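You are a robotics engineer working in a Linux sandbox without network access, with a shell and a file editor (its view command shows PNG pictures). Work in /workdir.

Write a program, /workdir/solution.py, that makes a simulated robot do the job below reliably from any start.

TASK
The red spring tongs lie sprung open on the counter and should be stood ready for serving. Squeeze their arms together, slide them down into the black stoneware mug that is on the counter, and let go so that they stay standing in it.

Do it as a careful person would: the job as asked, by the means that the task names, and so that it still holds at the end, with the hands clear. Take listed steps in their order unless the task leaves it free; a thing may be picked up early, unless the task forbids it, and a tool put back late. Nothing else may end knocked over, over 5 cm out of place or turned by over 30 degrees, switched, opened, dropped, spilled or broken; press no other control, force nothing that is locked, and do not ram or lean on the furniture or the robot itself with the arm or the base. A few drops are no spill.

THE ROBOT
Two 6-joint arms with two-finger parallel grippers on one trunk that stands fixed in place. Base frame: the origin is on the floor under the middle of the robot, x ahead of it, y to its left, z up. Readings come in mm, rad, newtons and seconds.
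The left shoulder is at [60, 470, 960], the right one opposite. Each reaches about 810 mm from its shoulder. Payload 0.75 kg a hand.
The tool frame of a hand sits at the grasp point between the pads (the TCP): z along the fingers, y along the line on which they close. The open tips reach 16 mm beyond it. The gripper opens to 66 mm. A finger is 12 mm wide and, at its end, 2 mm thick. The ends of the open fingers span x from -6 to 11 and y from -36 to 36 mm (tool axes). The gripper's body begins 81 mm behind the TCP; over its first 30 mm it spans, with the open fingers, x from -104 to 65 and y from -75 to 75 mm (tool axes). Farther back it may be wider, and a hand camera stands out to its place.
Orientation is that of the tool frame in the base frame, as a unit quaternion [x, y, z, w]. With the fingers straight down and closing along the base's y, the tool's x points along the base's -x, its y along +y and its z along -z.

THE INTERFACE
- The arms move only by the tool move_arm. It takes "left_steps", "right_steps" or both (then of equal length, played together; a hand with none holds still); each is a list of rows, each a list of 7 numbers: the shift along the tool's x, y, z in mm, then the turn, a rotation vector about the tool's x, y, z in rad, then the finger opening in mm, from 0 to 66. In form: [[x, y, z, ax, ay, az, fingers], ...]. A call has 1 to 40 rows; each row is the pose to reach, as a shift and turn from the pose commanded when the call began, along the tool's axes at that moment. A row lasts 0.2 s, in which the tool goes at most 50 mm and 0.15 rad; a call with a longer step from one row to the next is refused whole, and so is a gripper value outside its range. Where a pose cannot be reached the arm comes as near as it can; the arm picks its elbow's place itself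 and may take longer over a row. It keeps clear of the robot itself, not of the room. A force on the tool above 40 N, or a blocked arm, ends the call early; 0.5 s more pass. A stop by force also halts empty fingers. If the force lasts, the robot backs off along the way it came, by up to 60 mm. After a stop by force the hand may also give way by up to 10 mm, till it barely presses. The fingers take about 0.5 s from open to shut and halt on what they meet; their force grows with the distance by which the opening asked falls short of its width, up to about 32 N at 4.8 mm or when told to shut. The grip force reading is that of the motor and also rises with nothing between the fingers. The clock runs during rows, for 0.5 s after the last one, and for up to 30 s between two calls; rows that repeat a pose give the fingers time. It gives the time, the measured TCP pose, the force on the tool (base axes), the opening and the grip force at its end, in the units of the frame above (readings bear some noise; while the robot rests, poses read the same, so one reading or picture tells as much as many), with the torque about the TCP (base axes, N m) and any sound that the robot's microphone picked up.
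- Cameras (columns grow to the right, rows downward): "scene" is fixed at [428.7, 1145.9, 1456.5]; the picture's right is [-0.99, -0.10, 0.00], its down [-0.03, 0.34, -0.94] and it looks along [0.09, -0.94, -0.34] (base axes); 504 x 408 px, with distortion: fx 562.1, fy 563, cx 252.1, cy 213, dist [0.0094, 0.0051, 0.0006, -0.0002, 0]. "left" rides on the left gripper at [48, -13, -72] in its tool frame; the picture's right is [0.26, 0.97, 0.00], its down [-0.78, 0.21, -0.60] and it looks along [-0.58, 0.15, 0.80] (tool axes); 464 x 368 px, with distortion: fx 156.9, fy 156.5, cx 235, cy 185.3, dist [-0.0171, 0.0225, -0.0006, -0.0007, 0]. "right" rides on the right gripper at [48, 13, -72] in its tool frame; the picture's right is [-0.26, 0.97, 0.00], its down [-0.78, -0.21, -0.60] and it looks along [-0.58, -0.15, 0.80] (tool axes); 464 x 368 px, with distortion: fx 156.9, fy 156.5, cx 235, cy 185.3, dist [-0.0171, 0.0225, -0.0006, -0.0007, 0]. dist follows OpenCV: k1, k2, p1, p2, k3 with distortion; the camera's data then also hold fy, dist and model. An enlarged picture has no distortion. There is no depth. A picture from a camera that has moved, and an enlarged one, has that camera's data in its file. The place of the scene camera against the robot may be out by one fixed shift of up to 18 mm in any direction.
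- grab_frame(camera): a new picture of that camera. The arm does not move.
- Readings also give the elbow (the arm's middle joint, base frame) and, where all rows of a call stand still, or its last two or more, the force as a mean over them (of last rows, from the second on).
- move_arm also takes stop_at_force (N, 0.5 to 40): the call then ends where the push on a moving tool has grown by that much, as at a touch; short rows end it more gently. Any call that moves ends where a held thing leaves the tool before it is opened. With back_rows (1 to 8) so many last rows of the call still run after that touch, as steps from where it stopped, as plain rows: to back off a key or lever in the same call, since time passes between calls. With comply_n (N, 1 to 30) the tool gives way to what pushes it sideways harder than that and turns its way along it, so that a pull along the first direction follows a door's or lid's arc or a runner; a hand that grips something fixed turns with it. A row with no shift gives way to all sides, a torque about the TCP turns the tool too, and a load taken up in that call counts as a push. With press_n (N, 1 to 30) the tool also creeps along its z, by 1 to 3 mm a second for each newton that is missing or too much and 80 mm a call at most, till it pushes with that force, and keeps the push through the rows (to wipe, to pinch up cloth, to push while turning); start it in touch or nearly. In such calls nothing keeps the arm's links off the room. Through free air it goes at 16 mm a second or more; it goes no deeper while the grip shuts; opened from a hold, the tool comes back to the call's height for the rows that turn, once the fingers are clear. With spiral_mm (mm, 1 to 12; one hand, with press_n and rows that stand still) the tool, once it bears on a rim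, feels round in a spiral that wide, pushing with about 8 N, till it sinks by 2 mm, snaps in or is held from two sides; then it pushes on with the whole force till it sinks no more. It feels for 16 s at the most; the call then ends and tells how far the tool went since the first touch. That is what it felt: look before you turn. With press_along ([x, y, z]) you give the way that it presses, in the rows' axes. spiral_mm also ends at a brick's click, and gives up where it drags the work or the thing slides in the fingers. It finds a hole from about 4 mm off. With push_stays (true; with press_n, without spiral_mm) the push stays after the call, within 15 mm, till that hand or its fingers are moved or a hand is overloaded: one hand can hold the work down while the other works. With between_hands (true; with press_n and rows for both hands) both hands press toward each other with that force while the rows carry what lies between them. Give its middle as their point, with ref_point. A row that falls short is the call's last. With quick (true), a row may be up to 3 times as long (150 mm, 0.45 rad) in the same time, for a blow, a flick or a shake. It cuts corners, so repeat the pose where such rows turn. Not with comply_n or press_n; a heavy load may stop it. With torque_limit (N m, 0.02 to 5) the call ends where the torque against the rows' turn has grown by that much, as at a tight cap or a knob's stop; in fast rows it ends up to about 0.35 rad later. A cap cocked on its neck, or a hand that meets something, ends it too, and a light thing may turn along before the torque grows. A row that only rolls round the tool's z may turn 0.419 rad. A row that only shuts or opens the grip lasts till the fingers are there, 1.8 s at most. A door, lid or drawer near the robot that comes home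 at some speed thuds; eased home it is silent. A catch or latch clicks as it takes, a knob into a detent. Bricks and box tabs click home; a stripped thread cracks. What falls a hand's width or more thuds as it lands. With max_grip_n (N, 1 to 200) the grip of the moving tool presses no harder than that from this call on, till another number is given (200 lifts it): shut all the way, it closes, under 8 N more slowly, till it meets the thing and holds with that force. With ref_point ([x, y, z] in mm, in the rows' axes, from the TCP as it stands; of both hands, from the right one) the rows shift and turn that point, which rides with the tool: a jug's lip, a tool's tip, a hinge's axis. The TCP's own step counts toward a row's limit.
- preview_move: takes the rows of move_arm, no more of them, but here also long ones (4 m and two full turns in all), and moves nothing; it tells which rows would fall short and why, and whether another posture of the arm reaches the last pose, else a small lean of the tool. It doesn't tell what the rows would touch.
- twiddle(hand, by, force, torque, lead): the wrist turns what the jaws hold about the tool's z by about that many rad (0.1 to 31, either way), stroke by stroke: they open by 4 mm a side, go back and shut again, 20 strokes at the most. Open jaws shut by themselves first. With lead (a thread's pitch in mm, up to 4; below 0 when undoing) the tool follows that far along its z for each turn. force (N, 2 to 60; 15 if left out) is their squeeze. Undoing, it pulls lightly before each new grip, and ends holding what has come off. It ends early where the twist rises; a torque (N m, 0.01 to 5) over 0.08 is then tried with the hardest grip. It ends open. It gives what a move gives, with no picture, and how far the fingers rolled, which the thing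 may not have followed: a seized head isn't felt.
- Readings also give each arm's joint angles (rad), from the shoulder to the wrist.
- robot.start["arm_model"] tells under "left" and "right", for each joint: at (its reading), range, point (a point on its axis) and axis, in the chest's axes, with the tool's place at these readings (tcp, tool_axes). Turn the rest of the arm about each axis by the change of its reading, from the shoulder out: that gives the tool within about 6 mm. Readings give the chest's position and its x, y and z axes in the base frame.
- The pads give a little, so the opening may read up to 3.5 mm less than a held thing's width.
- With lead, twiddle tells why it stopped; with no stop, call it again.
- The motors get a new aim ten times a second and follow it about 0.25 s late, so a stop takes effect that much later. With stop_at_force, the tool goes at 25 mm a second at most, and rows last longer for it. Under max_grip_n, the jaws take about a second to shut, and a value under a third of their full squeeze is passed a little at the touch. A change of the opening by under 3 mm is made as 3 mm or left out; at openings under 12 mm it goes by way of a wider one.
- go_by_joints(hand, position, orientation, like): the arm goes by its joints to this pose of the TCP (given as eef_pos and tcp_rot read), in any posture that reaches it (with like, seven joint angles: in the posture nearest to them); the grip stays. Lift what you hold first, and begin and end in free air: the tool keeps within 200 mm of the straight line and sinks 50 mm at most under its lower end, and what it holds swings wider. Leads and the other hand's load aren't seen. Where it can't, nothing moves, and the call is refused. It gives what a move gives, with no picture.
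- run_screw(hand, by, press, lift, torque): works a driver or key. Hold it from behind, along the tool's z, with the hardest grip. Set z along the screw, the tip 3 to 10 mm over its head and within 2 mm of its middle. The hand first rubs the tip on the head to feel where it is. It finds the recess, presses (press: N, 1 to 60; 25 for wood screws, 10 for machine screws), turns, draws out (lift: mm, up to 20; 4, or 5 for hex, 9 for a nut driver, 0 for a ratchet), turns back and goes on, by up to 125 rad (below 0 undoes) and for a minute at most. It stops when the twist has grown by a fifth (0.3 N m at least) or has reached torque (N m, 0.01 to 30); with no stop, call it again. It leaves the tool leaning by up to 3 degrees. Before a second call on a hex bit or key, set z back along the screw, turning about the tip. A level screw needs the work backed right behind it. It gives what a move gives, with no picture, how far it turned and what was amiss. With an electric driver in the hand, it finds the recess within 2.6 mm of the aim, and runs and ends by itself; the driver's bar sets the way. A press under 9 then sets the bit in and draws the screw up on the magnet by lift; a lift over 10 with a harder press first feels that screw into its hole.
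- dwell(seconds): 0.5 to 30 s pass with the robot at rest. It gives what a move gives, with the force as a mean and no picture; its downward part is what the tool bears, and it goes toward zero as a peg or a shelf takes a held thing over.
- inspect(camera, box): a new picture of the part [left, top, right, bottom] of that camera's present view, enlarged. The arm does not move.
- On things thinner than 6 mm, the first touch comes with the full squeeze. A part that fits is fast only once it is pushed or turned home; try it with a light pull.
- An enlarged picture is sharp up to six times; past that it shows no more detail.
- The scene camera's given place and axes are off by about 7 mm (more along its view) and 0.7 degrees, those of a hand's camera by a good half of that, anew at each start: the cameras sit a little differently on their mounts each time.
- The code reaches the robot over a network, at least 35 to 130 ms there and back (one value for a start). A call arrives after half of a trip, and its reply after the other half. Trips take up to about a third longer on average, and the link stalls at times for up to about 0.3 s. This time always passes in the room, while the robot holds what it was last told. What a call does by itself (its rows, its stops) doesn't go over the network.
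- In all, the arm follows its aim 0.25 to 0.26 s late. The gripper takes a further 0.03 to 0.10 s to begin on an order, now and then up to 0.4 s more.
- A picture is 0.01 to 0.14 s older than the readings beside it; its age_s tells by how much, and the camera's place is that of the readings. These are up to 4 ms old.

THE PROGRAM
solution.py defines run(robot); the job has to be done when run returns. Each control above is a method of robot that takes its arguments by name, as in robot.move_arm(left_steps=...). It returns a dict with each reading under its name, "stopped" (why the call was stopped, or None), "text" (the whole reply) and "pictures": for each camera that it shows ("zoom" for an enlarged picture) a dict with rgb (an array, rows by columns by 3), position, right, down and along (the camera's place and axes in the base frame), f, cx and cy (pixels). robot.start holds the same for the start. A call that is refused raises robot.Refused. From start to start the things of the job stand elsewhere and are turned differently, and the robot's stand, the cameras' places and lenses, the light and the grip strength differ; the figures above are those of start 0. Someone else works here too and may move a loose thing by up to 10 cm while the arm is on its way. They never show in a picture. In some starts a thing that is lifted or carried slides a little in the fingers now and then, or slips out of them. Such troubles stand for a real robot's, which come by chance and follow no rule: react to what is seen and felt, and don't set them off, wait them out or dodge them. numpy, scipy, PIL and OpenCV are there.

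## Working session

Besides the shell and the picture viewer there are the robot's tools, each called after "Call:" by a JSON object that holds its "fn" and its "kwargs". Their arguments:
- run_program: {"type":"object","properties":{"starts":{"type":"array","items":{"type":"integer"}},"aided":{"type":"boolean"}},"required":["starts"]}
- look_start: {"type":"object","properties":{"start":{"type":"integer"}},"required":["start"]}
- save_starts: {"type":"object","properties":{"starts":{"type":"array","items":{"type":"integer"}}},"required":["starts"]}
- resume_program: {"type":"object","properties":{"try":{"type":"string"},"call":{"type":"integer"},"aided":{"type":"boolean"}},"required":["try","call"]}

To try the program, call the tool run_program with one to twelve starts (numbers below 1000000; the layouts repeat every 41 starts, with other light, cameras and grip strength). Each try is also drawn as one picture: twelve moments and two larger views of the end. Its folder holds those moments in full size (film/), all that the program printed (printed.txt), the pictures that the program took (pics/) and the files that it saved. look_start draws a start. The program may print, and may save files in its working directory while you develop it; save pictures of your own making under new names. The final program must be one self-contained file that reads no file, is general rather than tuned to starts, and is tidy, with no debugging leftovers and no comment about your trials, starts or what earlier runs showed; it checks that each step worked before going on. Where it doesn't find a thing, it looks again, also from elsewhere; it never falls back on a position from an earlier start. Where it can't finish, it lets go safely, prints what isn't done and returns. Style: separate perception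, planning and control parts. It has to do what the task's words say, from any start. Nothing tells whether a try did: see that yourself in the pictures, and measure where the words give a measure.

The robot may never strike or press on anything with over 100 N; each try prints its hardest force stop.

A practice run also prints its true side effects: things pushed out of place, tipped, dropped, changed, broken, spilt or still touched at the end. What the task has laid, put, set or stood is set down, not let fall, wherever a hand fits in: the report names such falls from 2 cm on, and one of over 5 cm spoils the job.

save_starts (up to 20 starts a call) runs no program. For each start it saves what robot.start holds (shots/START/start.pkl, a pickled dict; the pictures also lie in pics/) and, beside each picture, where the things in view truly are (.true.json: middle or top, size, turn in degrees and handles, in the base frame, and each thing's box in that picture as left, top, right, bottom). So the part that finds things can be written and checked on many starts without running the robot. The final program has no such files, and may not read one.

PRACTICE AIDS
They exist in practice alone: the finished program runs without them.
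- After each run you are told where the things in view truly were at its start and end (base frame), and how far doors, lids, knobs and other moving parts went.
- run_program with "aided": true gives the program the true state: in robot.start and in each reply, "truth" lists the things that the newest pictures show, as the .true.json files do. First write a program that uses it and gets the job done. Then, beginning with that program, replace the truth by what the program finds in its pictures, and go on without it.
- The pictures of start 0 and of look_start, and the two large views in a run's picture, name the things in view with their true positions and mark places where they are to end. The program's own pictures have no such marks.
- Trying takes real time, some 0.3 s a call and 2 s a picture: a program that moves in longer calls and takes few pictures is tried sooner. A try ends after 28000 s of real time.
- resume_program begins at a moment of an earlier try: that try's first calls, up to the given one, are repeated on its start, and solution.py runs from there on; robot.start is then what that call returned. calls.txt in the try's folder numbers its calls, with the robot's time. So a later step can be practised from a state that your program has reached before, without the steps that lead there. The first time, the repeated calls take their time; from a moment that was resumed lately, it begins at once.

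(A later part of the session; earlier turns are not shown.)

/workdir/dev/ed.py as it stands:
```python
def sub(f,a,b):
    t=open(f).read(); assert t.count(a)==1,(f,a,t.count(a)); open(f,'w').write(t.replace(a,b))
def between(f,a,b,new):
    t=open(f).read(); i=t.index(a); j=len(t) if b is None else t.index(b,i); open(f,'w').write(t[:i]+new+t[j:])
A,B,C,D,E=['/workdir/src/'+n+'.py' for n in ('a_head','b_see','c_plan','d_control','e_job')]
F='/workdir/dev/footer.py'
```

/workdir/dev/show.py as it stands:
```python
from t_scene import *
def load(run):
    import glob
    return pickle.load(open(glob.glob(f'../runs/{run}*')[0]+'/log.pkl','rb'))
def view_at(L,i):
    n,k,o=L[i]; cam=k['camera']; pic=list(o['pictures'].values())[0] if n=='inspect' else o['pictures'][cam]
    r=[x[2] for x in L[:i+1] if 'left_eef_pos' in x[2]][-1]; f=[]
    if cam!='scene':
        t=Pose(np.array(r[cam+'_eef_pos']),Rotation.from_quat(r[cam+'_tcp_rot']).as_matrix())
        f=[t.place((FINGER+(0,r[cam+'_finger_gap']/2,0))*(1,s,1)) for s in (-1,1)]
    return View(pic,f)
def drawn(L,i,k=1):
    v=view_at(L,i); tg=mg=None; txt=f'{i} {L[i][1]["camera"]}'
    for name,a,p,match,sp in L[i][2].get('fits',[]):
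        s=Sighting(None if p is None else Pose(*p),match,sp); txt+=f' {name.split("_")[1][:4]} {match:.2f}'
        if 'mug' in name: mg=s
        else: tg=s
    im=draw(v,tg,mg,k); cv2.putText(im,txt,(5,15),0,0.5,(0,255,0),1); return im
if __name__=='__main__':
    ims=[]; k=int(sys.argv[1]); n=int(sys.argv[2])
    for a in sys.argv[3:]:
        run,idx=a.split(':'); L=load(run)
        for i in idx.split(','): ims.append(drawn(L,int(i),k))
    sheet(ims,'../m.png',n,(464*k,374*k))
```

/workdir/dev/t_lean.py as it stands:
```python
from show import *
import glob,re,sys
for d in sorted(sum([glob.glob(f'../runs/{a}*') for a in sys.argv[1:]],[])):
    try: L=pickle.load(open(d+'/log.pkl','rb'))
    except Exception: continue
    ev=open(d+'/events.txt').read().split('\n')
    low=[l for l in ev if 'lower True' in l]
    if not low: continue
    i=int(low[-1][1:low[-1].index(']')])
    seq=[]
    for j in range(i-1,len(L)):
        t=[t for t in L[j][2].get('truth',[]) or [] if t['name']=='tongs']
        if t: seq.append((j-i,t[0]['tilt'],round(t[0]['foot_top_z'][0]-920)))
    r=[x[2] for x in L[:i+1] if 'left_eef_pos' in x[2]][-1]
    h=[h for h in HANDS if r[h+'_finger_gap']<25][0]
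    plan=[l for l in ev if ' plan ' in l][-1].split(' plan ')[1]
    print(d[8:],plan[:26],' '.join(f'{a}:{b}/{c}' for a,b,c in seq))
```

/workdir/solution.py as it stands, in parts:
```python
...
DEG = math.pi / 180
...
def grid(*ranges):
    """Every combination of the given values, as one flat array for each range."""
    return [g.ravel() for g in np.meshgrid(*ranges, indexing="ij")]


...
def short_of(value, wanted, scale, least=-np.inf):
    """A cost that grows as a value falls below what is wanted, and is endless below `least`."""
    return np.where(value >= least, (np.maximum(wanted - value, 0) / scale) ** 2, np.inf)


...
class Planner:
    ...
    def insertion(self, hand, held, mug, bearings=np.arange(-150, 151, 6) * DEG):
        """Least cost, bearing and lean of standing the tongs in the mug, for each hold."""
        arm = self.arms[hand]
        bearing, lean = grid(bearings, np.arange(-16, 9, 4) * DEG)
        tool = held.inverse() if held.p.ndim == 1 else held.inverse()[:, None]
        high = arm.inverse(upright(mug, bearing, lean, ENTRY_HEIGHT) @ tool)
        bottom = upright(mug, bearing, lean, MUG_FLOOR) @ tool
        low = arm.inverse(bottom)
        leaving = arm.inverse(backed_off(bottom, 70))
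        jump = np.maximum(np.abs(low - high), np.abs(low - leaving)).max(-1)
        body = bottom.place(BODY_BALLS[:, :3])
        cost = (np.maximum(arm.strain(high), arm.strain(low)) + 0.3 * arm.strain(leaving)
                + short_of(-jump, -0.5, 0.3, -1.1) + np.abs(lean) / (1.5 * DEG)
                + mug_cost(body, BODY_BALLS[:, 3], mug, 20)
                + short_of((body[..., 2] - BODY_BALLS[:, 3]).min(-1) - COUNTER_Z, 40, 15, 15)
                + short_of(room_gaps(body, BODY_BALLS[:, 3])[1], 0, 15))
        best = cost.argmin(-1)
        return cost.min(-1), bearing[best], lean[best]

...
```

```bash
cd /workdir; python3 - <<'P'
import sys; sys.path.insert(0,'/workdir/dev')
from ed import *
sub(C,'grid(bearings, np.arange(-16, 9, 4) * DEG)','grid(bearings, np.arange(-20, 9, 4) * DEG)')
sub(C,'''                + short_of(-jump, -0.5, 0.3, -1.1) + np.abs(lean) / (1.5 * DEG)
''','''                + short_of(-jump, -0.5, 0.3, -1.1)
                + np.abs(lean) / (1.5 * DEG) + short_of(lean, -16 * DEG, 1.2 * DEG)
''')
s=open(B).read().rstrip('\n')+'\n'; open(B,'w').write(s)
P
cat build.sh; ./build.sh dev; grep -n -B4 -A2 '^# Planning' solution.py
```

```text
#!/bin/bash
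cd /workdir
python3 - "$1" <<'P'
import sys,glob
t='\n\n'.join(open(f).read().rstrip('\n')+'\n' for f in sorted(glob.glob('src/?_*.py')))
open('dev/prog.py','w').write(t)
open('solution.py','w').write(t if sys.argv[1]=='final' else t+open('dev/footer.py').read())
P
python3 -c "import ast;ast.parse(open('/workdir/solution.py').read())" && wc -l solution.py
1925 solution.py
775-    return None, ()
776-
777-
778-# ======================================================================================
779:# Planning
780-# ======================================================================================
781-
```

Call:
{"fn": "run_program", "kwargs": {"starts": [249,255,253,254,257,259,246,258,265,278,283,286]}}

```text
start 249: the program ran to its end; ended at 96 s after 53 calls; force stops 0; side effects: none; picture: runs/041_start249/film.png
truly, at the start (base frame, mm): tongs middle [505.0, -68.0, 935.0], turned 16.0 degrees; stoneware mug middle [482.0, -277.0, 966.0], turned -142.0 degrees; coffee drawer middle [536.0, 552.0, 747.0], slid to 0.0 (shut 0.0, open 420.0)
truly, at the end (base frame, mm): tongs middle [489.0, -271.0, 1060.0], turned 29.0 degrees; stoneware mug middle [482.0, -277.0, 966.0], turned -142.0 degrees; left front burner knob middle [430.0, -775.0, 935.0], turned to 0.0 degrees (shut 0.0, open 240.0)
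truly, parts that move: coffee drawer slides from 0 (shut) to 420 (open) mm: 0 at the start, 0 to 0 on the way, 0 at the end; top cutlery drawer slides from 0 (shut) to 420 (open) mm: 0 at the start, 0 to 0 on the way, 0 at the end; left front burner knob turns from 0 (shut) to 240 (open) degrees: 0 at the start, 0 to 0 on the way, 0 at the end
The right hand is to stand the tongs in the mug.
Starting over: the tongs moved away from under the hand.
The right hand is to stand the tongs in the mug.
Done: the tongs stand in the mug.

start 255: the program ran to its end; ended at 76 s after 41 calls; force stops 0; side effects: none; picture: runs/041_start255/film.png
truly, at the start (base frame, mm): tongs middle [446.0, -88.0, 935.0], turned 92.0 degrees; stoneware mug middle [564.0, -254.0, 966.0], turned 3.0 degrees
truly, at the end (base frame, mm): tongs middle [542.0, -267.0, 1059.0], turned 65.0 degrees; stoneware mug middle [564.0, -254.0, 966.0], turned 3.0 degrees; left front burner knob middle [430.0, -775.0, 935.0], turned to 0.0 degrees (shut 0.0, open 240.0)
truly, parts that move: top cutlery drawer slides from 0 (shut) to 420 (open) mm: 0 at the start, 0 to 0 on the way, 0 at the end; left front burner knob turns from 0 (shut) to 240 (open) degrees: 0 at the start, 0 to 0 on the way, 0 at the end
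The right hand is to stand the tongs in the mug.
Done: the tongs stand in the mug.

start 253: the program ran to its end; ended at 126 s after 65 calls; force stops 0; side effects: none; picture: runs/041_start253/film.png
truly, at the start (base frame, mm): tongs middle [472.0, 177.0, 935.0], turned 177.0 degrees; stoneware mug middle [502.0, -136.0, 966.0], turned 98.0 degrees
truly, at the end (base frame, mm): tongs middle [503.0, -164.0, 1059.0], turned 85.0 degrees; stoneware mug middle [502.0, -136.0, 966.0], turned 98.0 degrees; left front burner knob middle [430.0, -725.0, 935.0], turned to 0.0 degrees (shut 0.0, open 240.0)
truly, parts that move: left front burner knob turns from 0 (shut) to 240 (open) degrees: 0 at the start, 0 to 0 on the way, 0 at the end; top cutlery drawer slides from 0 (shut) to 420 (open) mm: 0 at the start, 0 to 0 on the way, 0 at the end
The left hand is to lay them down for the other hand.
The right hand is to stand the tongs in the mug.
Done: the tongs stand in the mug.

start 254: the program ran to its end; ended at 104 s after 52 calls; force stops 0; side effects: none; picture: runs/041_start254/film.png
truly, at the start (base frame, mm): tongs middle [358.0, 119.0, 935.0], turned 82.0 degrees; fat mug top [575.0, -216.0, 924.0], turned -78.0 degrees; stoneware mug middle [578.0, -233.0, 966.0], turned -78.0 degrees
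truly, at the end (base frame, mm): tongs middle [537.0, -215.0, 1064.0], turned -24.0 degrees; fat mug top [575.0, -216.0, 924.0], turned -78.0 degrees; stoneware mug middle [578.0, -233.0, 966.0], turned -78.0 degrees
truly, parts that move: top cutlery drawer slides from 0 (shut) to 420 (open) mm: 0 at the start, 0 to 0 on the way, 0 at the end; pod drawer slides from 0 (shut) to 85 (open) mm: 0 at the start, 0 to 0 on the way, 0 at the end; coffee drawer slides from 0 (shut) to 420 (open) mm: 0 at the start, 0 to 0 on the way, 0 at the end
The right hand is to stand the tongs in the mug.
Starting over: the tongs moved away from under the hand.
The right hand is to stand the tongs in the mug.
Done: the tongs stand in the mug.

start 257: the program ran to its end; ended at 167 s after 79 calls; force stops 0; side effects: none; picture: runs/041_start257/film.png
truly, at the start (base frame, mm): tongs middle [583.0, 185.0, 935.0], turned -163.0 degrees; fat mug top [533.0, -188.0, 924.0], turned -171.0 degrees; stoneware mug middle [516.0, -191.0, 966.0], turned -171.0 degrees
truly, at the end (base frame, mm): tongs middle [536.0, -182.0, 1064.0], turned -103.0 degrees; fat mug top [533.0, -188.0, 924.0], turned -171.0 degrees; left front burner knob middle [430.0, -725.0, 935.0], turned to 0.0 degrees (shut 0.0, open 240.0); stoneware mug middle [516.0, -191.0, 966.0], turned -171.0 degrees; left back burner knob middle [540.0, -725.0, 935.0], turned to 0.0 degrees (shut 0.0, open 240.0)
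truly, parts that move: left front burner knob turns from 0 (shut) to 240 (open) degrees: 0 at the start, 0 to 0 on the way, 0 at the end; left back burner knob turns from 0 (shut) to 240 (open) degrees: 0 at the start, 0 to 0 on the way, 0 at the end; top cutlery drawer slides from 0 (shut) to 420 (open) mm: 0 at the start, 0 to 0 on the way, 0 at the end; coffee drawer slides from 0 (shut) to 420 (open) mm: 0 at the start, 0 to 0 on the way, 0 at the end
The left hand is to lay them down for the other hand.
Starting over: the tongs moved away from under the hand.
The left hand is to lay them down for the other hand.
The right hand is to stand the tongs in the mug.
Done: the tongs stand in the mug.

start 259: the program ran to its end; ended at 101 s after 58 calls; force stops 0; side effects: none; picture: runs/041_start259/film.png
truly, at the start (base frame, mm): tongs middle [447.0, 99.0, 935.0], turned 40.0 degrees; fat mug top [422.0, -140.0, 924.0], turned -75.0 degrees; stoneware mug middle [426.0, -156.0, 966.0], turned -75.0 degrees
truly, at the end (base frame, mm): tongs middle [414.0, -144.0, 1060.0], turned -10.0 degrees; fat mug top [422.0, -140.0, 924.0], turned -75.0 degrees; left front burner knob middle [430.0, -725.0, 935.0], turned to 0.0 degrees (shut 0.0, open 240.0); stoneware mug middle [426.0, -157.0, 966.0], turned -75.0 degrees; left back burner knob middle [540.0, -725.0, 935.0], turned to 0.0 degrees (shut 0.0, open 240.0)
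truly, parts that move: top cutlery drawer slides from 0 (shut) to 420 (open) mm: 0 at the start, 0 to 0 on the way, 0 at the end; left front burner knob turns from 0 (shut) to 240 (open) degrees: 0 at the start, 0 to 0 on the way, 0 at the end; left back burner knob turns from 0 (shut) to 240 (open) degrees: 0 at the start, 0 to 0 on the way, 0 at the end
The right hand is to stand the tongs in the mug.
Starting over: the tongs moved away from under the hand.
The right hand is to stand the tongs in the mug.
Done: the tongs stand in the mug.

start 246: the program ran to its end; ended at 162 s after 88 calls; force stops 0; side effects: none; picture: runs/041_start246/film.png
truly, at the start (base frame, mm): tongs middle [602.0, 196.0, 935.0], turned -63.0 degrees; fat mug top [729.0, -130.0, 924.0], turned -85.0 degrees
truly, at the end (base frame, mm): tongs middle [682.0, -149.0, 1052.0], turned 13.0 degrees; fat mug top [729.0, -130.0, 924.0], turned -85.0 degrees; left front burner knob middle [480.0, -725.0, 935.0], turned to 0.0 degrees (shut 0.0, open 240.0)
truly, parts that move: left front burner knob turns from 0 (shut) to 240 (open) degrees: 0 at the start, 0 to 0 on the way, 0 at the end; top cutlery drawer slides from 0 (shut) to 420 (open) mm: 0 at the start, 0 to 0 on the way, 0 at the end; coffee drawer slides from 0 (shut) to 420 (open) mm: 0 at the start, 0 to 0 on the way, 0 at the end
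The left hand is to lay them down for the other hand.
Starting over: the tongs moved away from under the hand.
The left hand is to lay them down for the other hand.
The right hand is to stand the tongs in the mug.
Done: the tongs stand in the mug.

start 258: the program ran to its end; ended at 133 s after 67 calls; force stops 0; side effects: none; picture: runs/041_start258/film.png
truly, at the start (base frame, mm): tongs middle [671.0, 200.0, 935.0], turned -29.0 degrees; fat mug top [705.0, -159.0, 924.0], turned 136.0 degrees
truly, at the end (base frame, mm): tongs middle [657.0, -174.0, 1052.0], turned 6.0 degrees; left front burner knob middle [480.0, -725.0, 935.0], turned to 0.0 degrees (shut 0.0, open 240.0)
truly, parts that move: left front burner knob turns from 0 (shut) to 240 (open) degrees: 0 at the start, 0 to 0 on the way, 0 at the end; top cutlery drawer slides from 0 (shut) to 420 (open) mm: 0 at the start, 0 to 0 on the way, 0 at the end; coffee drawer slides from 0 (shut) to 420 (open) mm: 0 at the start, 0 to 0 on the way, 0 at the end
The left hand is to lay them down for the other hand.
The right hand is to stand the tongs in the mug.
Done: the tongs stand in the mug.

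start 265: the program ran to its end; ended at 103 s after 56 calls; force stops 0; side effects: none; picture: runs/041_start265/film.png
truly, at the start (base frame, mm): tongs middle [393.0, 296.0, 935.0], turned 63.0 degrees; fat mug top [543.0, -61.0, 924.0], turned 47.0 degrees; stoneware mug middle [555.0, -49.0, 966.0], turned 47.0 degrees; tent card middle [724.0, 315.0, 968.0], turned -118.0 degrees
truly, at the end (base frame, mm): tongs middle [536.0, -73.0, 1059.0], turned 62.0 degrees; fat mug top [543.0, -61.0, 924.0], turned 47.0 degrees; left front burner knob middle [430.0, -725.0, 935.0], turned to 0.0 degrees (shut 0.0, open 240.0); left back burner knob middle [540.0, -725.0, 935.0], turned to 0.0 degrees (shut 0.0, open 240.0)
truly, parts that move: left front burner knob turns from 0 (shut) to 240 (open) degrees: 0 at the start, 0 to 0 on the way, 0 at the end; left back burner knob turns from 0 (shut) to 240 (open) degrees: 0 at the start, 0 to 0 on the way, 0 at the end; top cutlery drawer slides from 0 (shut) to 420 (open) mm: 0 at the start, 0 to 0 on the way, 0 at the end; coffee drawer slides from 0 (shut) to 420 (open) mm: 0 at the start, 0 to 0 on the way, 0 at the end
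The left hand is to stand the tongs in the mug.
Starting over: the tongs moved away from under the hand.
The left hand is to stand the tongs in the mug.
Done: the tongs stand in the mug.

start 278: the program ran to its end; ended at 139 s after 73 calls; force stops 0; side effects: none; picture: runs/041_start278/film.png
truly, at the start (base frame, mm): tongs middle [590.0, 163.0, 935.0], turned 161.0 degrees; fat mug top [633.0, -46.0, 924.0], turned -76.0 degrees; stoneware mug middle [637.0, -62.0, 966.0], turned -76.0 degrees; coffee drawer middle [536.0, 603.0, 747.0], slid to 0.0 (shut 0.0, open 420.0)
truly, at the end (base frame, mm): tongs middle [635.0, -53.0, 1060.0], turned 108.0 degrees; fat mug top [633.0, -46.0, 924.0], turned -76.0 degrees; left front burner knob middle [430.0, -725.0, 935.0], turned to 0.0 degrees (shut 0.0, open 240.0); pod drawer middle [744.0, 693.0, 1194.0], slid to 0.0 (shut 0.0, open 85.0); left back burner knob middle [540.0, -725.0, 935.0], turned to 0.0 degrees (shut 0.0, open 240.0)
truly, parts that move: coffee drawer slides from 0 (shut) to 420 (open) mm: 0 at the start, 0 to 0 on the way, 0 at the end; left front burner knob turns from 0 (shut) to 240 (open) degrees: 0 at the start, 0 to 0 on the way, 0 at the end; left back burner knob turns from 0 (shut) to 240 (open) degrees: 0 at the start, 0 to 0 on the way, 0 at the end; top cutlery drawer slides from 0 (shut) to 420 (open) mm: 0 at the start, 0 to 0 on the way, 0 at the end; pod drawer slides from 0 (shut) to 85 (open) mm: 0 at the start, 0 to 0 on the way, 0 at the end
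The left hand is to lay them down for the other hand.
The right hand is to stand the tongs in the mug.
Done: the tongs stand in the mug.

start 283: the program ran to its end; ended at 82 s after 43 calls; force stops 0; side effects: none; picture: runs/041_start283/film.png
truly, at the start (base frame, mm): tongs middle [518.0, 162.0, 935.0], turned 170.0 degrees; fat mug top [439.0, -1.0, 924.0], turned 87.0 degrees; stoneware mug middle [440.0, 16.0, 966.0], turned 87.0 degrees
truly, at the end (base frame, mm): tongs middle [436.0, -11.0, 1059.0], turned 78.0 degrees; fat mug top [439.0, -1.0, 924.0], turned 87.0 degrees; left front burner knob middle [480.0, -725.0, 935.0], turned to 0.0 degrees (shut 0.0, open 240.0)
truly, parts that move: left front burner knob turns from 0 (shut) to 240 (open) degrees: 0 at the start, 0 to 0 on the way, 0 at the end; top cutlery drawer slides from 0 (shut) to 420 (open) mm: 0 at the start, 0 to 0 on the way, 0 at the end
The left hand is to stand the tongs in the mug.
Done: the tongs stand in the mug.

start 286: the program ran to its end; ended at 183 s after 92 calls; force stops 0; side effects: none; picture: runs/041_start286/film.png
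truly, at the start (base frame, mm): tongs middle [581.0, 40.0, 935.0], turned -89.0 degrees; stoneware mug middle [618.0, -226.0, 966.0], turned 111.0 degrees; pod drawer middle [744.0, 493.0, 1194.0], slid to 0.0 (shut 0.0, open 85.0)
truly, at the end (base frame, mm): tongs middle [619.0, -245.0, 1061.0], turned -27.0 degrees; fat mug top [624.0, -242.0, 924.0], turned 111.0 degrees
truly, parts that move: pod drawer slides from 0 (shut) to 85 (open) mm: 0 at the start, 0 to 0 on the way, 0 at the end; coffee drawer slides from 0 (shut) to 420 (open) mm: 0 at the start, 0 to 0 on the way, 0 at the end; top cutlery drawer slides from 0 (shut) to 420 (open) mm: 0 at the start, 0 to 0 on the way, 0 at the end
The left hand is to lay them down for the other hand.
Starting over: the tongs moved away from under the hand.
The left hand is to drag them to where they can be taken.
The left hand is to lay them down for the other hand.
The right hand is to stand the tongs in the mug.
Done: the tongs stand in the mug.
```

```bash
cd /workdir; for s in 249 254 257 259 246 265 286; do echo "== $s"; grep -E "lying_tongs|follow|STOP" runs/041_start$s/events.txt | awk '/track_lying_tongs/ && ($5+0)<0.5 {f=1} {if(!f){a=b;b=c;c=d;d=$0} else if(!p){print a;print b;print c;print d;print $0;p=1} else if($0~/find_lying/ && n<2){print;n++}}' | cut -c1-125; done; cd dev; python3 t_lean.py 041 2>&1 | tail -15; grep -h corrected ../runs/041*/events.txt | sed 's/.*misfit \([0-9.]*\).*/\1/' | sort -n | tail -5; grep -c "lower False" ../runs/041*/events.txt | tr '\n' ' '
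```

```text
== 249
[9] follow left [ 297.  469. 1181.] err [-2.5 -0.9  1.3] q [ 0.  -0.6  1.7 -0.   1.6  0. ] F15 gap 65.9 t4.7
[10] follow right [ 447. -123. 1060.] err [ 0.5 -0.2 -5.6] q [ 0.8  0.4  1.  -0.3  1.5  0.6] F21 gap 65.9 t8.1
[11] find_lying_tongs right grab 0.80 [468. -79. 938.] dir [ 0.96  0.28 -0.04] sp 0.117 0.4s
[12] follow right [479. -77. 990.] err [ 1.8  0.9 -0.4] q [ 0.8  0.6  1.  -0.1  1.3  0.5] F26 gap 65.9 t10.9
[13] track_lying_tongs right grab 0.00  0.0s
[17] find_lying_tongs scene grab 0.74 [ 468. -205.  936.] dir [ 0.77  0.63 -0.03] sp 0.112 0.9s
[18] find_lying_tongs scene insp 0.65 [ 472. -193.  942.] dir [ 0.77  0.64 -0.03] sp 0.113 1.1s
== 254
[10] follow left [ 297.  470. 1185.] err [-3.1 -0.3  5.2] q [-0.  -0.6  1.7  0.   1.6 -0. ] F13 gap 66.1 t8.8
[11] follow right [ 331.   19. 1057.] err [ 0.6  0.2 -3.9] q [ 1.   0.5  1.   0.2  1.3 -0.4] F20 gap 66.1 t14.0
[12] find_lying_tongs right grab 0.83 [359.  85. 936.] dir [0.11 0.99 0.02] sp 0.111 0.3s
[13] follow right [352.  72. 989.] err [ 0.8  0.5 -1.2] q [ 1.1  0.6  0.9  0.1  1.1 -0.4] F26 gap 66.1 t17.5
[14] track_lying_tongs right grab 0.00  0.0s
[19] find_lying_tongs scene grab 0.81 [386.  -5. 931.] dir [-0.17  0.99 -0.02] sp 0.116 0.4s
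[21] find_lying_tongs right grab 0.85 [396.  24. 938.] dir [-0.17  0.98  0.03] sp 0.113 0.1s
== 257
[9] follow right [ 296. -469. 1186.] err [-3.6  0.6  5.5] q [ 0.  -0.6  1.7 -0.   1.6  0. ] F14 gap 66.1 t9.3
[11] follow left [ 539.  213. 1057.] err [-0.4 -0.7 -1.5] q [-0.6  0.5  1.   0.3  1.4  2.2] F22 gap 66.1 t19.0
[12] find_lying_tongs left grab 0.88 [617. 219. 948.] dir [-0.95 -0.31 -0.04] sp 0.109 0.1s
[13] follow left [569. 200. 995.] err [ 0.5 -0.9 -0.4] q [-0.6  0.6  0.9  0.4  1.3  2.2] F27 gap 66.1 t21.8
[14] track_lying_tongs left grab 0.00  0.1s
[20] find_lying_tongs scene grab 0.78 [551. 256. 942.] dir [-0.94 -0.35 -0.01] sp 0.111 0.7s
[22] find_lying_tongs left grab 0.91 [554. 243. 941.] dir [-0.94 -0.34 -0.01] sp 0.110 0.1s
== 259
[10] follow left [ 288.  409. 1185.] err [-3.5  0.9  4.6] q [-0.3 -0.6  1.7  0.   1.6 -0. ] F14 gap 66.0 t6.1
[11] follow right [ 396.    8. 1058.] err [ 0.3 -0.5 -4.5] q [ 1.   0.5  1.  -0.1  1.2  0.3] F8 gap 66.0 t9.6
[12] find_lying_tongs right grab 0.88 [443.  63. 923.] dir [ 0.8   0.61 -0.03] sp 0.113 0.1s
[13] follow right [432.  48. 976.] err [-0.6  0.5  0.1] q [ 1.   0.7  0.9 -0.   1.1  0.4] F28 gap 66.0 t12.7
[14] track_lying_tongs right grab 0.09 [456.  52. 935.] dir [ 0.76  0.65 -0.03] sp 0.113 0.0s
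[22] find_lying_tongs scene grab 0.78 [423. -34. 939.] dir [ 0.58  0.82 -0.02] sp 0.113 0.6s
[24] find_lying_tongs right grab 0.87 [427.  -6. 925.] dir [ 0.59  0.81 -0.02] sp 0.113 0.1s
== 246
[13] find_lying_tongs left grab 0.93 [578. 219. 945.] dir [ 0.45 -0.89 -0.02] sp 0.110 0.1s
[14] follow left [ 571.  234. 1067.] err [ 1.3  1.  -2.2] q [-0.3  0.5  0.9 -0.4  1.4  0.8] F17 gap 66.0 t18.7
[15] find_lying_tongs left grab 0.93 [577. 220. 942.] dir [ 0.43 -0.9   0.  ] sp 0.111 0.1s
[16] follow left [572. 235. 987.] err [ 1.6 -0.8 -5. ] q [-0.3  0.5  1.2 -0.4  1.1  0.9] F21 gap 66.0 t21.7
[17] track_lying_tongs left grab 0.00  0.0s
[26] find_lying_tongs scene grab 0.80 [636. 250. 955.] dir [ 0.23 -0.97  0.02] sp 0.108 0.5s
[29] find_lying_tongs left grab 0.96 [633. 256. 945.] dir [ 0.2  -0.98  0.03] sp 0.109 0.1s
== 265
[12] find_lying_tongs scene insp 0.61 [379. 279. 947.] dir [0.46 0.89 0.02] sp 0.119 1.4s
[13] follow left [ 388.  299. 1062.] err [-1.4 -0.1  0.1] q [-0.5  0.   1.5  0.1  1.6  1.5] F3 gap 66.0 t17.9
[14] find_lying_tongs left grab 0.86 [396. 264. 939.] dir [ 0.54  0.84 -0.03] sp 0.112 0.1s
[15] follow left [407. 280. 993.] err [2.  0.2 2. ] q [-0.4  0.1  1.6 -0.1  1.4  1.7] F6 gap 66.0 t20.5
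[16] track_lying_tongs left grab 0.00  0.0s
[21] find_lying_tongs scene grab 0.60 [416. 230. 937.] dir [-0.02  1.    0.03] sp 0.119 0.7s
[22] find_lying_tongs scene insp 0.40 [414. 238. 934.] dir [-0.04  1.    0.01] sp 0.111 1.2s
== 286
[11] find_lying_tongs left grab 0.85 [563.  75. 933.] dir [-0.03 -1.    0.02] sp 0.111 0.4s
[12] follow left [ 517.  125. 1060.] err [ 1.2  0.8 -3.6] q [-0.5  0.5  1.  -0.4  1.2  1.2] F26 gap 66.0 t15.6
[13] find_lying_tongs left grab 0.86 [564.  74. 933.] dir [-0.02 -1.   -0.01] sp 0.111 0.2s
[14] follow left [550.  93. 993.] err [-1.4 -1.3  4.1] q [-0.6  0.6  1.  -0.4  1.1  1.2] F23 gap 66.0 t19.0
[15] track_lying_tongs left grab 0.00  0.1s
[20] find_lying_tongs scene grab 0.75 [589.  40. 943.] dir [-0.2  -0.98 -0.04] sp 0.117 0.8s
[22] find_lying_tongs left grab 0.89 [590.  23. 936.] dir [-0.23 -0.97  0.01] sp 0.113 0.2s
041_start246 right s105 p-5 r7 f1 STAND 
041_start249 right s145 p10 r-14 f0 STA 
041_start253 right s120 p25 r0 f0 STAND 
041_start254 right s120 p25 r-7 f0 STAN 
041_start255 right s120 p15 r0 f0 STAND 
041_start257 right s120 p20 r0 f0 STAND 
041_start258 right s105 p-5 r7 f1 STAND 
041_start259 right s120 p25 r0 f0 STAND 
041_start265 left s120 p5 r0 f1 STAND N 
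041_start278 right s120 p5 r0 f0 STAND  
041_start283 left s105 p-5 r7 f1 STAND  
041_start286 right s120 p10 r7 f1 STAND 
3.0
3.0
4.1
5.8
12.5
../runs/041_start246/events.txt:0 ../runs/041_start249/events.txt:0 ../runs/041_start253/events.txt:0 ../runs/041_start254/events.txt:0 ../runs/041_start255/events.txt:0 ../runs/041_start257/events.txt:0 ../runs/041_start258/events.txt:0 ../runs/041_start259/events.txt:0 ../runs/041_start265/events.txt:0 ../runs/041_start278/events.txt:0 ../runs/041_start283/events.txt:0 ../runs/041_start286/events.txt:0 
```

```bash
cd /workdir; ./build.sh final; cp solution.py final_v2.py; awk 'length>100' solution.py | wc -l; python3 -m pyflakes solution.py 2>&1 | head; grep -nE "open\(|pickle|truth|start ?[0-9]|trial|debug|TODO" solution.py; python3 - <<'P'
import ast,re
s=open('/workdir/solution.py').read(); t=ast.parse(s)
names=[n.name for n in ast.walk(t) if isinstance(n,(ast.FunctionDef,ast.ClassDef))]+[x.id for n in t.body if isinstance(n,ast.Assign) for g in n.targets for x in ast.walk(g) if isinstance(x,ast.Name)]
print('unused:',[n for n in names if not n.startswith('__') and len(re.findall(r'\b'+n+r'\b',s))<2])
P
sed -n '/    def glimpse/,/    def undisturbed/p' solution.py
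```

```text
1856 solution.py
0
python3.13: No module named pyflakes
unused: ['run']
    def glimpse(self, arm, camera, tongs=None):
        """See the held tongs against the mug, near `tongs` in its frame if that much is known."""
        view = self.watch(camera)
        mug = find_mug(view, self.mug, 130)
        if mug.match < MUG_SEEN:
            return None
        searches = [(arm.tool @ arm.held, 60, 48 * DEG, HELD_SEEN)]
        if tongs is not None:
            searches.insert(0, (mug.pose @ tongs, 36, 12 * DEG, HELD_HINT))
        for guess, doubt, play, enough in searches:
            seen = find_held_tongs(view, guess, doubt, play)
            if seen.match >= enough and shows_tips(view, seen.pose):
                return Glimpse.of(view, mug.pose, seen)
        return None

    def sides(self, watcher, bearing):
        """Cameras on the room over the mug: the watcher's from side after side, then the scene."""
        targets, sights = self.mug + np.outer([150, 260, 370], UP), []
        bearings = bearing + np.array([-90, 90]) * DEG
        while len(sights) < 3 and self.aim(watcher, targets, 320, 32 * DEG, bearings, sights):
            sights.append(unit(targets[0] - watcher.tool.place([HAND_CAMERA])[0]))
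            yield watcher.hand
        yield "scene"

    def size_up(self, arm, bearing, descents):
        """See the held tongs against the mug from at least two sides if that can be done.
        Gives the camera that is left watching them, from a new side after each of the failed
        `descents`, or None if they were not seen."""
        watcher, tongs, glimpses, posts, good = self.other(arm), None, [], [], []
        for camera in self.sides(watcher, bearing):
            glimpse = self.glimpse(arm, camera, tongs)
            if glimpse is None:
                continue
            glimpses.append(glimpse)
            posts.append((camera, watcher.joints))
            tongs, group = agreed(self.over_mug(arm), self.grasp.station, UNSEEN, glimpses)
            good = sorted((i for i in group if glimpses[i].match >= HELD_SEEN),
                          key=lambda i: max(glimpses[i].clutter, CLUTTER))
            if len(group) > 1 and good and glimpses[good[0]].clutter <= CLUTTER:
                break
        if not good:
            return None
        self.adopt(arm, tongs)
        camera, joints = posts[good[descents % len(good)]]
        self.travel(watcher, joints)
        return camera

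    def undisturbed(self, arm, mug, *views):
```

Call:
{"fn": "run_program", "kwargs": {"starts": [323,318,320,321,322,325,326,288,291,292,293,297]}}

```text
start 323: the program ran to its end; ended at 177 s after 87 calls; force stops 0; side effects: none; picture: runs/042_start323/film.png
truly, at the start (base frame, mm): tongs middle [479.0, 261.0, 935.0], turned 165.0 degrees; stoneware mug middle [556.0, -122.0, 966.0], turned 17.0 degrees
truly, at the end (base frame, mm): tongs middle [557.0, -139.0, 1060.0], turned 136.0 degrees; fat mug top [540.0, -127.0, 924.0], turned 17.0 degrees; left front burner knob middle [430.0, -725.0, 935.0], turned to 0.0 degrees (shut 0.0, open 240.0); left back burner knob middle [540.0, -725.0, 935.0], turned to 0.0 degrees (shut 0.0, open 240.0)
truly, parts that move: left front burner knob turns from 0 (shut) to 240 (open) degrees: 0 at the start, 0 to 0 on the way, 0 at the end; coffee drawer slides from 0 (shut) to 420 (open) mm: 0 at the start, 0 to 0 on the way, 0 at the end; top cutlery drawer slides from 0 (shut) to 420 (open) mm: 0 at the start, 0 to 0 on the way, 0 at the end; left back burner knob turns from 0 (shut) to 240 (open) degrees: 0 at the start, 0 to 0 on the way, 0 at the end
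The left hand is to lay them down for the other hand.
The right hand is to stand the tongs in the mug.
Done: the tongs stand in the mug.

start 318: the program ran to its end; ended at 80 s after 43 calls; force stops 0; side effects: none; picture: runs/042_start318/film.png
truly, at the start (base frame, mm): tongs middle [450.0, 229.0, 935.0], turned 105.0 degrees; fat mug top [640.0, -26.0, 924.0], turned -162.0 degrees; stoneware mug middle [624.0, -31.0, 966.0], turned -162.0 degrees
truly, at the end (base frame, mm): tongs middle [603.0, 7.0, 1052.0], turned -52.0 degrees; fat mug top [640.0, -26.0, 924.0], turned -162.0 degrees; left front burner knob middle [480.0, -725.0, 935.0], turned to 0.0 degrees (shut 0.0, open 240.0)
truly, parts that move: left front burner knob turns from 0 (shut) to 240 (open) degrees: 0 at the start, 0 to 0 on the way, 0 at the end; top cutlery drawer slides from 0 (shut) to 420 (open) mm: 0 at the start, 0 to 0 on the way, 0 at the end; coffee drawer slides from 0 (shut) to 420 (open) mm: 0 at the start, 0 to 0 on the way, 0 at the end
The left hand is to stand the tongs in the mug.
Done: the tongs stand in the mug.

start 320: the program ran to its end; ended at 144 s after 68 calls; force stops 0; side effects: none; picture: runs/042_start320/film.png
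truly, at the start (base frame, mm): tongs middle [418.0, 215.0, 935.0], turned -70.0 degrees; stoneware mug middle [600.0, -137.0, 966.0], turned 75.0 degrees
truly, at the end (base frame, mm): tongs middle [604.0, -159.0, 1059.0], turned 126.0 degrees; left front burner knob middle [430.0, -775.0, 935.0], turned to 0.0 degrees (shut 0.0, open 240.0); right front burner knob middle [430.0, -885.0, 935.0], turned to 0.0 degrees (shut 0.0, open 240.0); left back burner knob middle [540.0, -775.0, 935.0], turned to 0.0 degrees (shut 0.0, open 240.0)
truly, parts that move: left front burner knob turns from 0 (shut) to 240 (open) degrees: 0 at the start, 0 to 0 on the way, 0 at the end; right front burner knob turns from 0 (shut) to 240 (open) degrees: 0 at the start, 0 to 0 on the way, 0 at the end; top cutlery drawer slides from 0 (shut) to 420 (open) mm: 0 at the start, 0 to 0 on the way, 0 at the end; coffee drawer slides from 0 (shut) to 420 (open) mm: 0 at the start, 0 to 0 on the way, 0 at the end; left back burner knob turns from 0 (shut) to 240 (open) degrees: 0 at the start, 0 to 0 on the way, 0 at the end
The left hand is to lay them down for the other hand.
The right hand is to stand the tongs in the mug.
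Done: the tongs stand in the mug.

start 321: the program ran to its end; ended at 150 s after 69 calls; force stops 0; side effects: none; picture: runs/042_start321/film.png
truly, at the start (base frame, mm): tongs middle [469.0, 97.0, 935.0], turned 141.0 degrees; stoneware mug middle [479.0, -181.0, 966.0], turned -111.0 degrees; coffee drawer middle [586.0, 602.0, 747.0], slid to 0.0 (shut 0.0, open 420.0)
truly, at the end (base frame, mm): tongs middle [485.0, -171.0, 1060.0], turned 89.0 degrees; left front burner knob middle [480.0, -725.0, 935.0], turned to 0.0 degrees (shut 0.0, open 240.0); right front burner knob middle [480.0, -835.0, 935.0], turned to 0.0 degrees (shut 0.0, open 240.0); left back burner knob middle [590.0, -725.0, 935.0], turned to 0.0 degrees (shut 0.0, open 240.0); right back burner knob middle [590.0, -835.0, 935.0], turned to 0.0 degrees (shut 0.0, open 240.0)
truly, parts that move: coffee drawer slides from 0 (shut) to 420 (open) mm: 0 at the start, 0 to 0 on the way, 0 at the end; left front burner knob turns from 0 (shut) to 240 (open) degrees: 0 at the start, 0 to 0 on the way, 0 at the end; right front burner knob turns from 0 (shut) to 240 (open) degrees: 0 at the start, 0 to 0 on the way, 0 at the end; top cutlery drawer slides from 0 (shut) to 420 (open) mm: 0 at the start, 0 to 0 on the way, 0 at the end; left back burner knob turns from 0 (shut) to 240 (open) degrees: 0 at the start, 0 to 0 on the way, 0 at the end; right back burner knob turns from 0 (shut) to 240 (open) degrees: 0 at the start, 0 to 0 on the way, 0 at the end
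The left hand is to lay them down for the other hand.
The right hand is to stand the tongs in the mug.
Done: the tongs stand in the mug.

start 322: the program ran to its end; ended at 94 s after 44 calls; force stops 0; side effects: none; picture: runs/042_start322/film.png
truly, at the start (base frame, mm): tongs middle [415.0, 22.0, 935.0], turned 27.0 degrees; fat mug top [439.0, -159.0, 924.0], turned 90.0 degrees; stoneware mug middle [439.0, -142.0, 966.0], turned 90.0 degrees
truly, at the end (base frame, mm): tongs middle [431.0, -165.0, 1060.0], turned 10.0 degrees; fat mug top [439.0, -159.0, 924.0], turned 90.0 degrees; stoneware mug middle [439.0, -142.0, 966.0], turned 90.0 degrees
truly, parts that move: top cutlery drawer slides from 0 (shut) to 420 (open) mm: 0 at the start, 0 to 0 on the way, 0 at the end
The right hand is to stand the tongs in the mug.
Done: the tongs stand in the mug.

start 325: the program ran to its end; ended at 140 s after 67 calls; force stops 0; side effects: none; picture: runs/042_start325/film.png
truly, at the start (base frame, mm): tongs middle [536.0, 39.0, 935.0], turned -62.0 degrees; fat mug top [479.0, -291.0, 924.0], turned 3.0 degrees; stoneware mug middle [496.0, -290.0, 966.0], turned 3.0 degrees
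truly, at the end (base frame, mm): tongs middle [472.0, -297.0, 1059.0], turned 27.0 degrees; stoneware mug middle [496.0, -290.0, 966.0], turned 3.0 degrees; pod drawer middle [744.0, 493.0, 1194.0], slid to 0.0 (shut 0.0, open 85.0)
truly, parts that move: coffee drawer slides from 0 (shut) to 420 (open) mm: 0 at the start, 0 to 0 on the way, 0 at the end; top cutlery drawer slides from 0 (shut) to 420 (open) mm: 0 at the start, 0 to 0 on the way, 0 at the end; pod drawer slides from 0 (shut) to 85 (open) mm: 0 at the start, 0 to 0 on the way, 0 at the end
The left hand is to lay them down for the other hand.
The right hand is to stand the tongs in the mug.
Done: the tongs stand in the mug.

start 326: the program ran to its end; ended at 91 s after 49 calls; force stops 0; side effects: none; picture: runs/042_start326/film.png
truly, at the start (base frame, mm): tongs middle [504.0, 180.0, 935.0], turned 14.0 degrees; fat mug top [404.0, -38.0, 924.0], turned -3.0 degrees; stoneware mug middle [421.0, -39.0, 966.0], turned -3.0 degrees
truly, at the end (base frame, mm): tongs middle [393.0, -43.0, 1059.0], turned 21.0 degrees; fat mug top [404.0, -38.0, 924.0], turned -3.0 degrees; left front burner knob middle [430.0, -775.0, 935.0], turned to 0.0 degrees (shut 0.0, open 240.0)
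truly, parts that move: left front burner knob turns from 0 (shut) to 240 (open) degrees: 0 at the start, 0 to 0 on the way, 0 at the end; top cutlery drawer slides from 0 (shut) to 420 (open) mm: 0 at the start, 0 to 0 on the way, 0 at the end
The left hand is to stand the tongs in the mug.
Starting over: the tongs moved away from under the hand.
The left hand is to stand the tongs in the mug.
Done: the tongs stand in the mug.

start 288: the program ran to its end; ended at 88 s after 44 calls; force stops 0; side effects: none; picture: runs/042_start288/film.png
truly, at the start (base frame, mm): tongs middle [534.0, 268.0, 935.0], turned -54.0 degrees; stoneware mug middle [395.0, -7.0, 966.0], turned -154.0 degrees
truly, at the end (base frame, mm): tongs middle [397.0, -49.0, 1052.0], turned 86.0 degrees; fat mug top [410.0, 0.0, 924.0], turned -154.0 degrees; left front burner knob middle [430.0, -725.0, 935.0], turned to 0.0 degrees (shut 0.0, open 240.0); left back burner knob middle [540.0, -725.0, 935.0], turned to 0.0 degrees (shut 0.0, open 240.0)
truly, parts that move: left front burner knob turns from 0 (shut) to 240 (open) degrees: 0 at the start, 0 to 0 on the way, 0 at the end; coffee drawer slides from 0 (shut) to 420 (open) mm: 0 at the start, 0 to 0 on the way, 0 at the end; top cutlery drawer slides from 0 (shut) to 420 (open) mm: 0 at the start, 0 to 0 on the way, 0 at the end; left back burner knob turns from 0 (shut) to 240 (open) degrees: 0 at the start, 0 to 0 on the way, 0 at the end
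The left hand is to stand the tongs in the mug.
Done: the tongs stand in the mug.

start 291: the program ran to its end; ended at 112 s after 52 calls; force stops 0; side effects: none; picture: runs/042_start291/film.png
truly, at the start (base frame, mm): tongs middle [607.0, 283.0, 935.0], turned -26.0 degrees; stoneware mug middle [506.0, -12.0, 966.0], turned -98.0 degrees
truly, at the end (base frame, mm): tongs middle [501.0, -2.0, 1059.0], turned 36.0 degrees; left front burner knob middle [430.0, -675.0, 935.0], turned to 0.0 degrees (shut 0.0, open 240.0); right front burner knob middle [430.0, -785.0, 935.0], turned to 0.0 degrees (shut 0.0, open 240.0); left back burner knob middle [540.0, -675.0, 935.0], turned to 0.0 degrees (shut 0.0, open 240.0); right back burner knob middle [540.0, -785.0, 935.0], turned to 0.0 degrees (shut 0.0, open 240.0)
truly, parts that move: left front burner knob turns from 0 (shut) to 240 (open) degrees: 0 at the start, 0 to 0 on the way, 0 at the end; top cutlery drawer slides from 0 (shut) to 420 (open) mm: 0 at the start, 0 to 0 on the way, 0 at the end; coffee drawer slides from 0 (shut) to 420 (open) mm: 0 at the start, 0 to 0 on the way, 0 at the end; right front burner knob turns from 0 (shut) to 240 (open) degrees: 0 at the start, 0 to 0 on the way, 0 at the end; left back burner knob turns from 0 (shut) to 240 (open) degrees: 0 at the start, 0 to 0 on the way, 0 at the end; right back burner knob turns from 0 (shut) to 240 (open) degrees: 0 at the start, 0 to 0 on the way, 0 at the end
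The left hand is to stand the tongs in the mug.
Starting over: the tongs moved away from under the hand.
The left hand is to stand the tongs in the mug.
Done: the tongs stand in the mug.

start 292: the program ran to its end; ended at 171 s after 81 calls; force stops 0; side effects: none; picture: runs/042_start292/film.png
truly, at the start (base frame, mm): tongs middle [550.0, 160.0, 935.0], turned 27.0 degrees; fat mug top [636.0, -109.0, 924.0], turned -118.0 degrees; stoneware mug middle [628.0, -124.0, 966.0], turned -118.0 degrees
truly, at the end (base frame, mm): tongs middle [635.0, -112.0, 1061.0], turned -75.0 degrees; fat mug top [636.0, -109.0, 924.0], turned -118.0 degrees; left front burner knob middle [480.0, -725.0, 935.0], turned to 0.0 degrees (shut 0.0, open 240.0)
truly, parts that move: left front burner knob turns from 0 (shut) to 240 (open) degrees: 0 at the start, 0 to 0 on the way, 0 at the end; top cutlery drawer slides from 0 (shut) to 420 (open) mm: 0 at the start, 0 to 0 on the way, 0 at the end
The left hand is to lay them down for the other hand.
Starting over: the tongs moved away from under the hand.
The left hand is to lay them down for the other hand.
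The right hand is to stand the tongs in the mug.
Done: the tongs stand in the mug.

start 293: the program ran to its end; ended at 119 s after 49 calls; force stops 0; side effects: none; picture: runs/042_start293/film.png
truly, at the start (base frame, mm): tongs middle [544.0, 278.0, 935.0], turned -84.0 degrees; stoneware mug middle [505.0, -55.0, 966.0], turned 142.0 degrees
truly, at the end (base frame, mm): tongs middle [485.0, -32.0, 1055.0], turned -57.0 degrees; fat mug top [518.0, -65.0, 924.0], turned 142.0 degrees; left front burner knob middle [430.0, -725.0, 935.0], turned to 0.0 degrees (shut 0.0, open 240.0)
truly, parts that move: top cutlery drawer slides from 0 (shut) to 420 (open) mm: 0 at the start, 0 to 0 on the way, 0 at the end; coffee drawer slides from 0 (shut) to 420 (open) mm: 0 at the start, 0 to 0 on the way, 0 at the end; left front burner knob turns from 0 (shut) to 240 (open) degrees: 0 at the start, 0 to 0 on the way, 0 at the end; left back burner knob turns from 0 (shut) to 240 (open) degrees: 0 at the start, 0 to 0 on the way, 0 at the end
The left hand is to stand the tongs in the mug.
Done: the tongs stand in the mug.

start 297: the program ran to its end; ended at 149 s after 78 calls; force stops 0; side effects: none; picture: runs/042_start297/film.png
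truly, at the start (base frame, mm): tongs middle [567.0, 176.0, 935.0], turned 150.0 degrees; stoneware mug middle [622.0, -104.0, 966.0], turned 93.0 degrees; pod drawer middle [744.0, 643.0, 1194.0], slid to 0.0 (shut 0.0, open 85.0); coffee drawer middle [536.0, 552.0, 747.0], slid to 0.0 (shut 0.0, open 420.0)
truly, at the end (base frame, mm): tongs middle [623.0, -130.0, 1059.0], turned 95.0 degrees; fat mug top [623.0, -121.0, 924.0], turned 93.0 degrees; left front burner knob middle [430.0, -775.0, 935.0], turned to 0.0 degrees (shut 0.0, open 240.0)
truly, parts that move: pod drawer slides from 0 (shut) to 85 (open) mm: 0 at the start, 0 to 0 on the way, 0 at the end; coffee drawer slides from 0 (shut) to 420 (open) mm: 0 at the start, 0 to 0 on the way, 0 at the end; left front burner knob turns from 0 (shut) to 240 (open) degrees: 0 at the start, 0 to 0 on the way, 0 at the end; top cutlery drawer slides from 0 (shut) to 420 (open) mm: 0 at the start, 0 to 0 on the way, 0 at the end
The left hand is to lay them down for the other hand.
The right hand is to stand the tongs in the mug.
Done: the tongs stand in the mug.
```

```bash
cd /workdir; cat > dev/ends.py <<'P'
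import sys,glob,cv2,numpy as np
ims=[]
for d in sorted(glob.glob(f'/workdir/runs/{sys.argv[1]}_*')):
    im=cv2.imread(d+'/film.png'); h,w=im.shape[:2]; c=cv2.resize(im[600:,:w//2][:,70:570],(375,300)); cv2.putText(c,d.split('_')[-1],(5,20),0,0.7,(0,255,0),2); ims.append(c)
while len(ims)%4: ims.append(ims[0]*0)
cv2.imwrite('/workdir/m.png',np.vstack([np.hstack(ims[k:k+4]) for k in range(0,len(ims),4)]))
P
python3 dev/ends.py 042; cmp solution.py final_v2.py && cmp solution.py runs/042_start297/solution.py && echo "solution.py is the tested file"; grep -L "^Done" runs/042*/printed.txt; grep -c "Starting over" runs/042*/printed.txt | grep -v ':0'
```

```text
solution.py is the tested file
runs/042_start291/printed.txt:1
runs/042_start292/printed.txt:1
runs/042_start326/printed.txt:1
```

View /workdir/m.png

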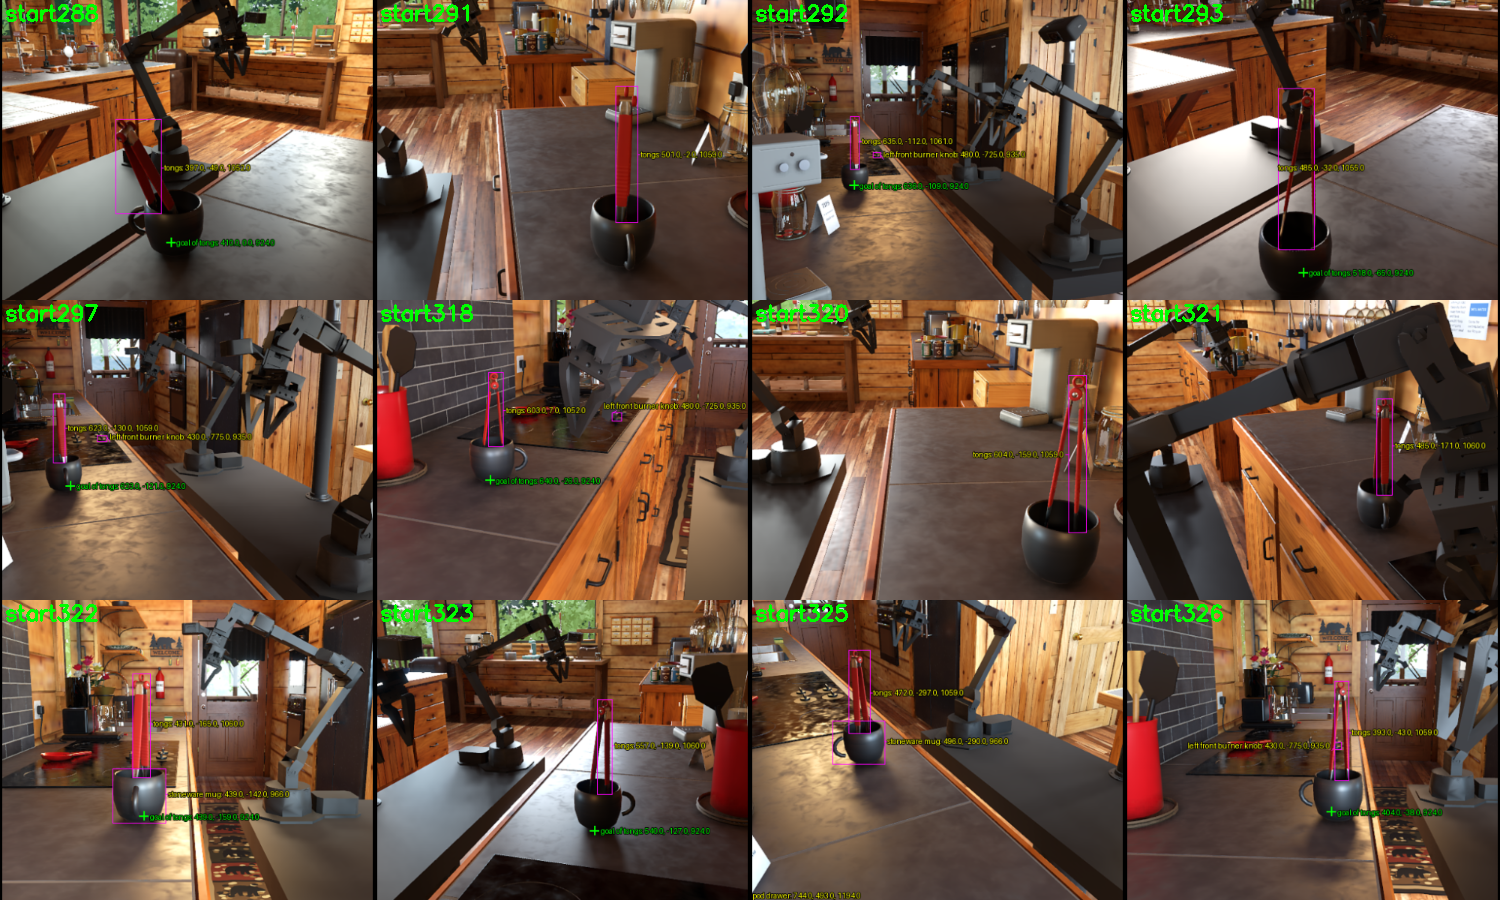

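```bash
cd /workdir; sed -n '40,90p' runs/042_start323/calls.txt | awk '{printf "%s:%s:%s ", $1,$2,substr($4,1,4)}'; echo; python3 - <<'P'
import glob,cv2,numpy as np
fs=sorted(glob.glob('/workdir/runs/042_start323/pics/*_zoom.png'))[-20:]
ims=[]
for f in fs:
    c=cv2.resize(cv2.imread(f),(300,250)); cv2.putText(c,f[-12:-9],(5,20),0,0.7,(0,255,0),2); ims.append(c)
while len(ims)%5: ims.append(ims[0]*0)
cv2.imwrite('/workdir/m.png',np.vstack([np.hstack(ims[k:k+5]) for k in range(0,len(ims),5)]))
P
```

```text
40:74.2:grab 41:75.8:move 42:76.0:grab 43:77.8:move 44:77.9:grab 45:79.5:move 46:79.6:grab 47:81.1:move 48:84.2:move 49:85.6:move 50:87.8:move 51:97.0:move 52:99.6:move 53:105.2:move 54:105.5:insp 55:110.3:move 56:110.4:insp 57:115.2:move 58:115.3:insp 59:117.7:move 60:117.8:insp 61:119.8:move 62:119.9:insp 63:122.0:move 64:122.1:insp 65:124.5:move 66:124.6:insp 67:126.7:move 68:132.4:move 69:134.9:move 70:140.6:move 71:140.7:insp 72:145.5:move 73:145.7:insp 74:146.7:insp 75:148.8:move 76:148.9:insp 77:150.8:move 78:151.0:insp 79:152.9:move 80:153.0:insp 81:155.8:move 82:155.9:insp 83:159.6:move 84:162.8:move 85:170.5:move 86:170.6:insp 87:176.7:move 
```

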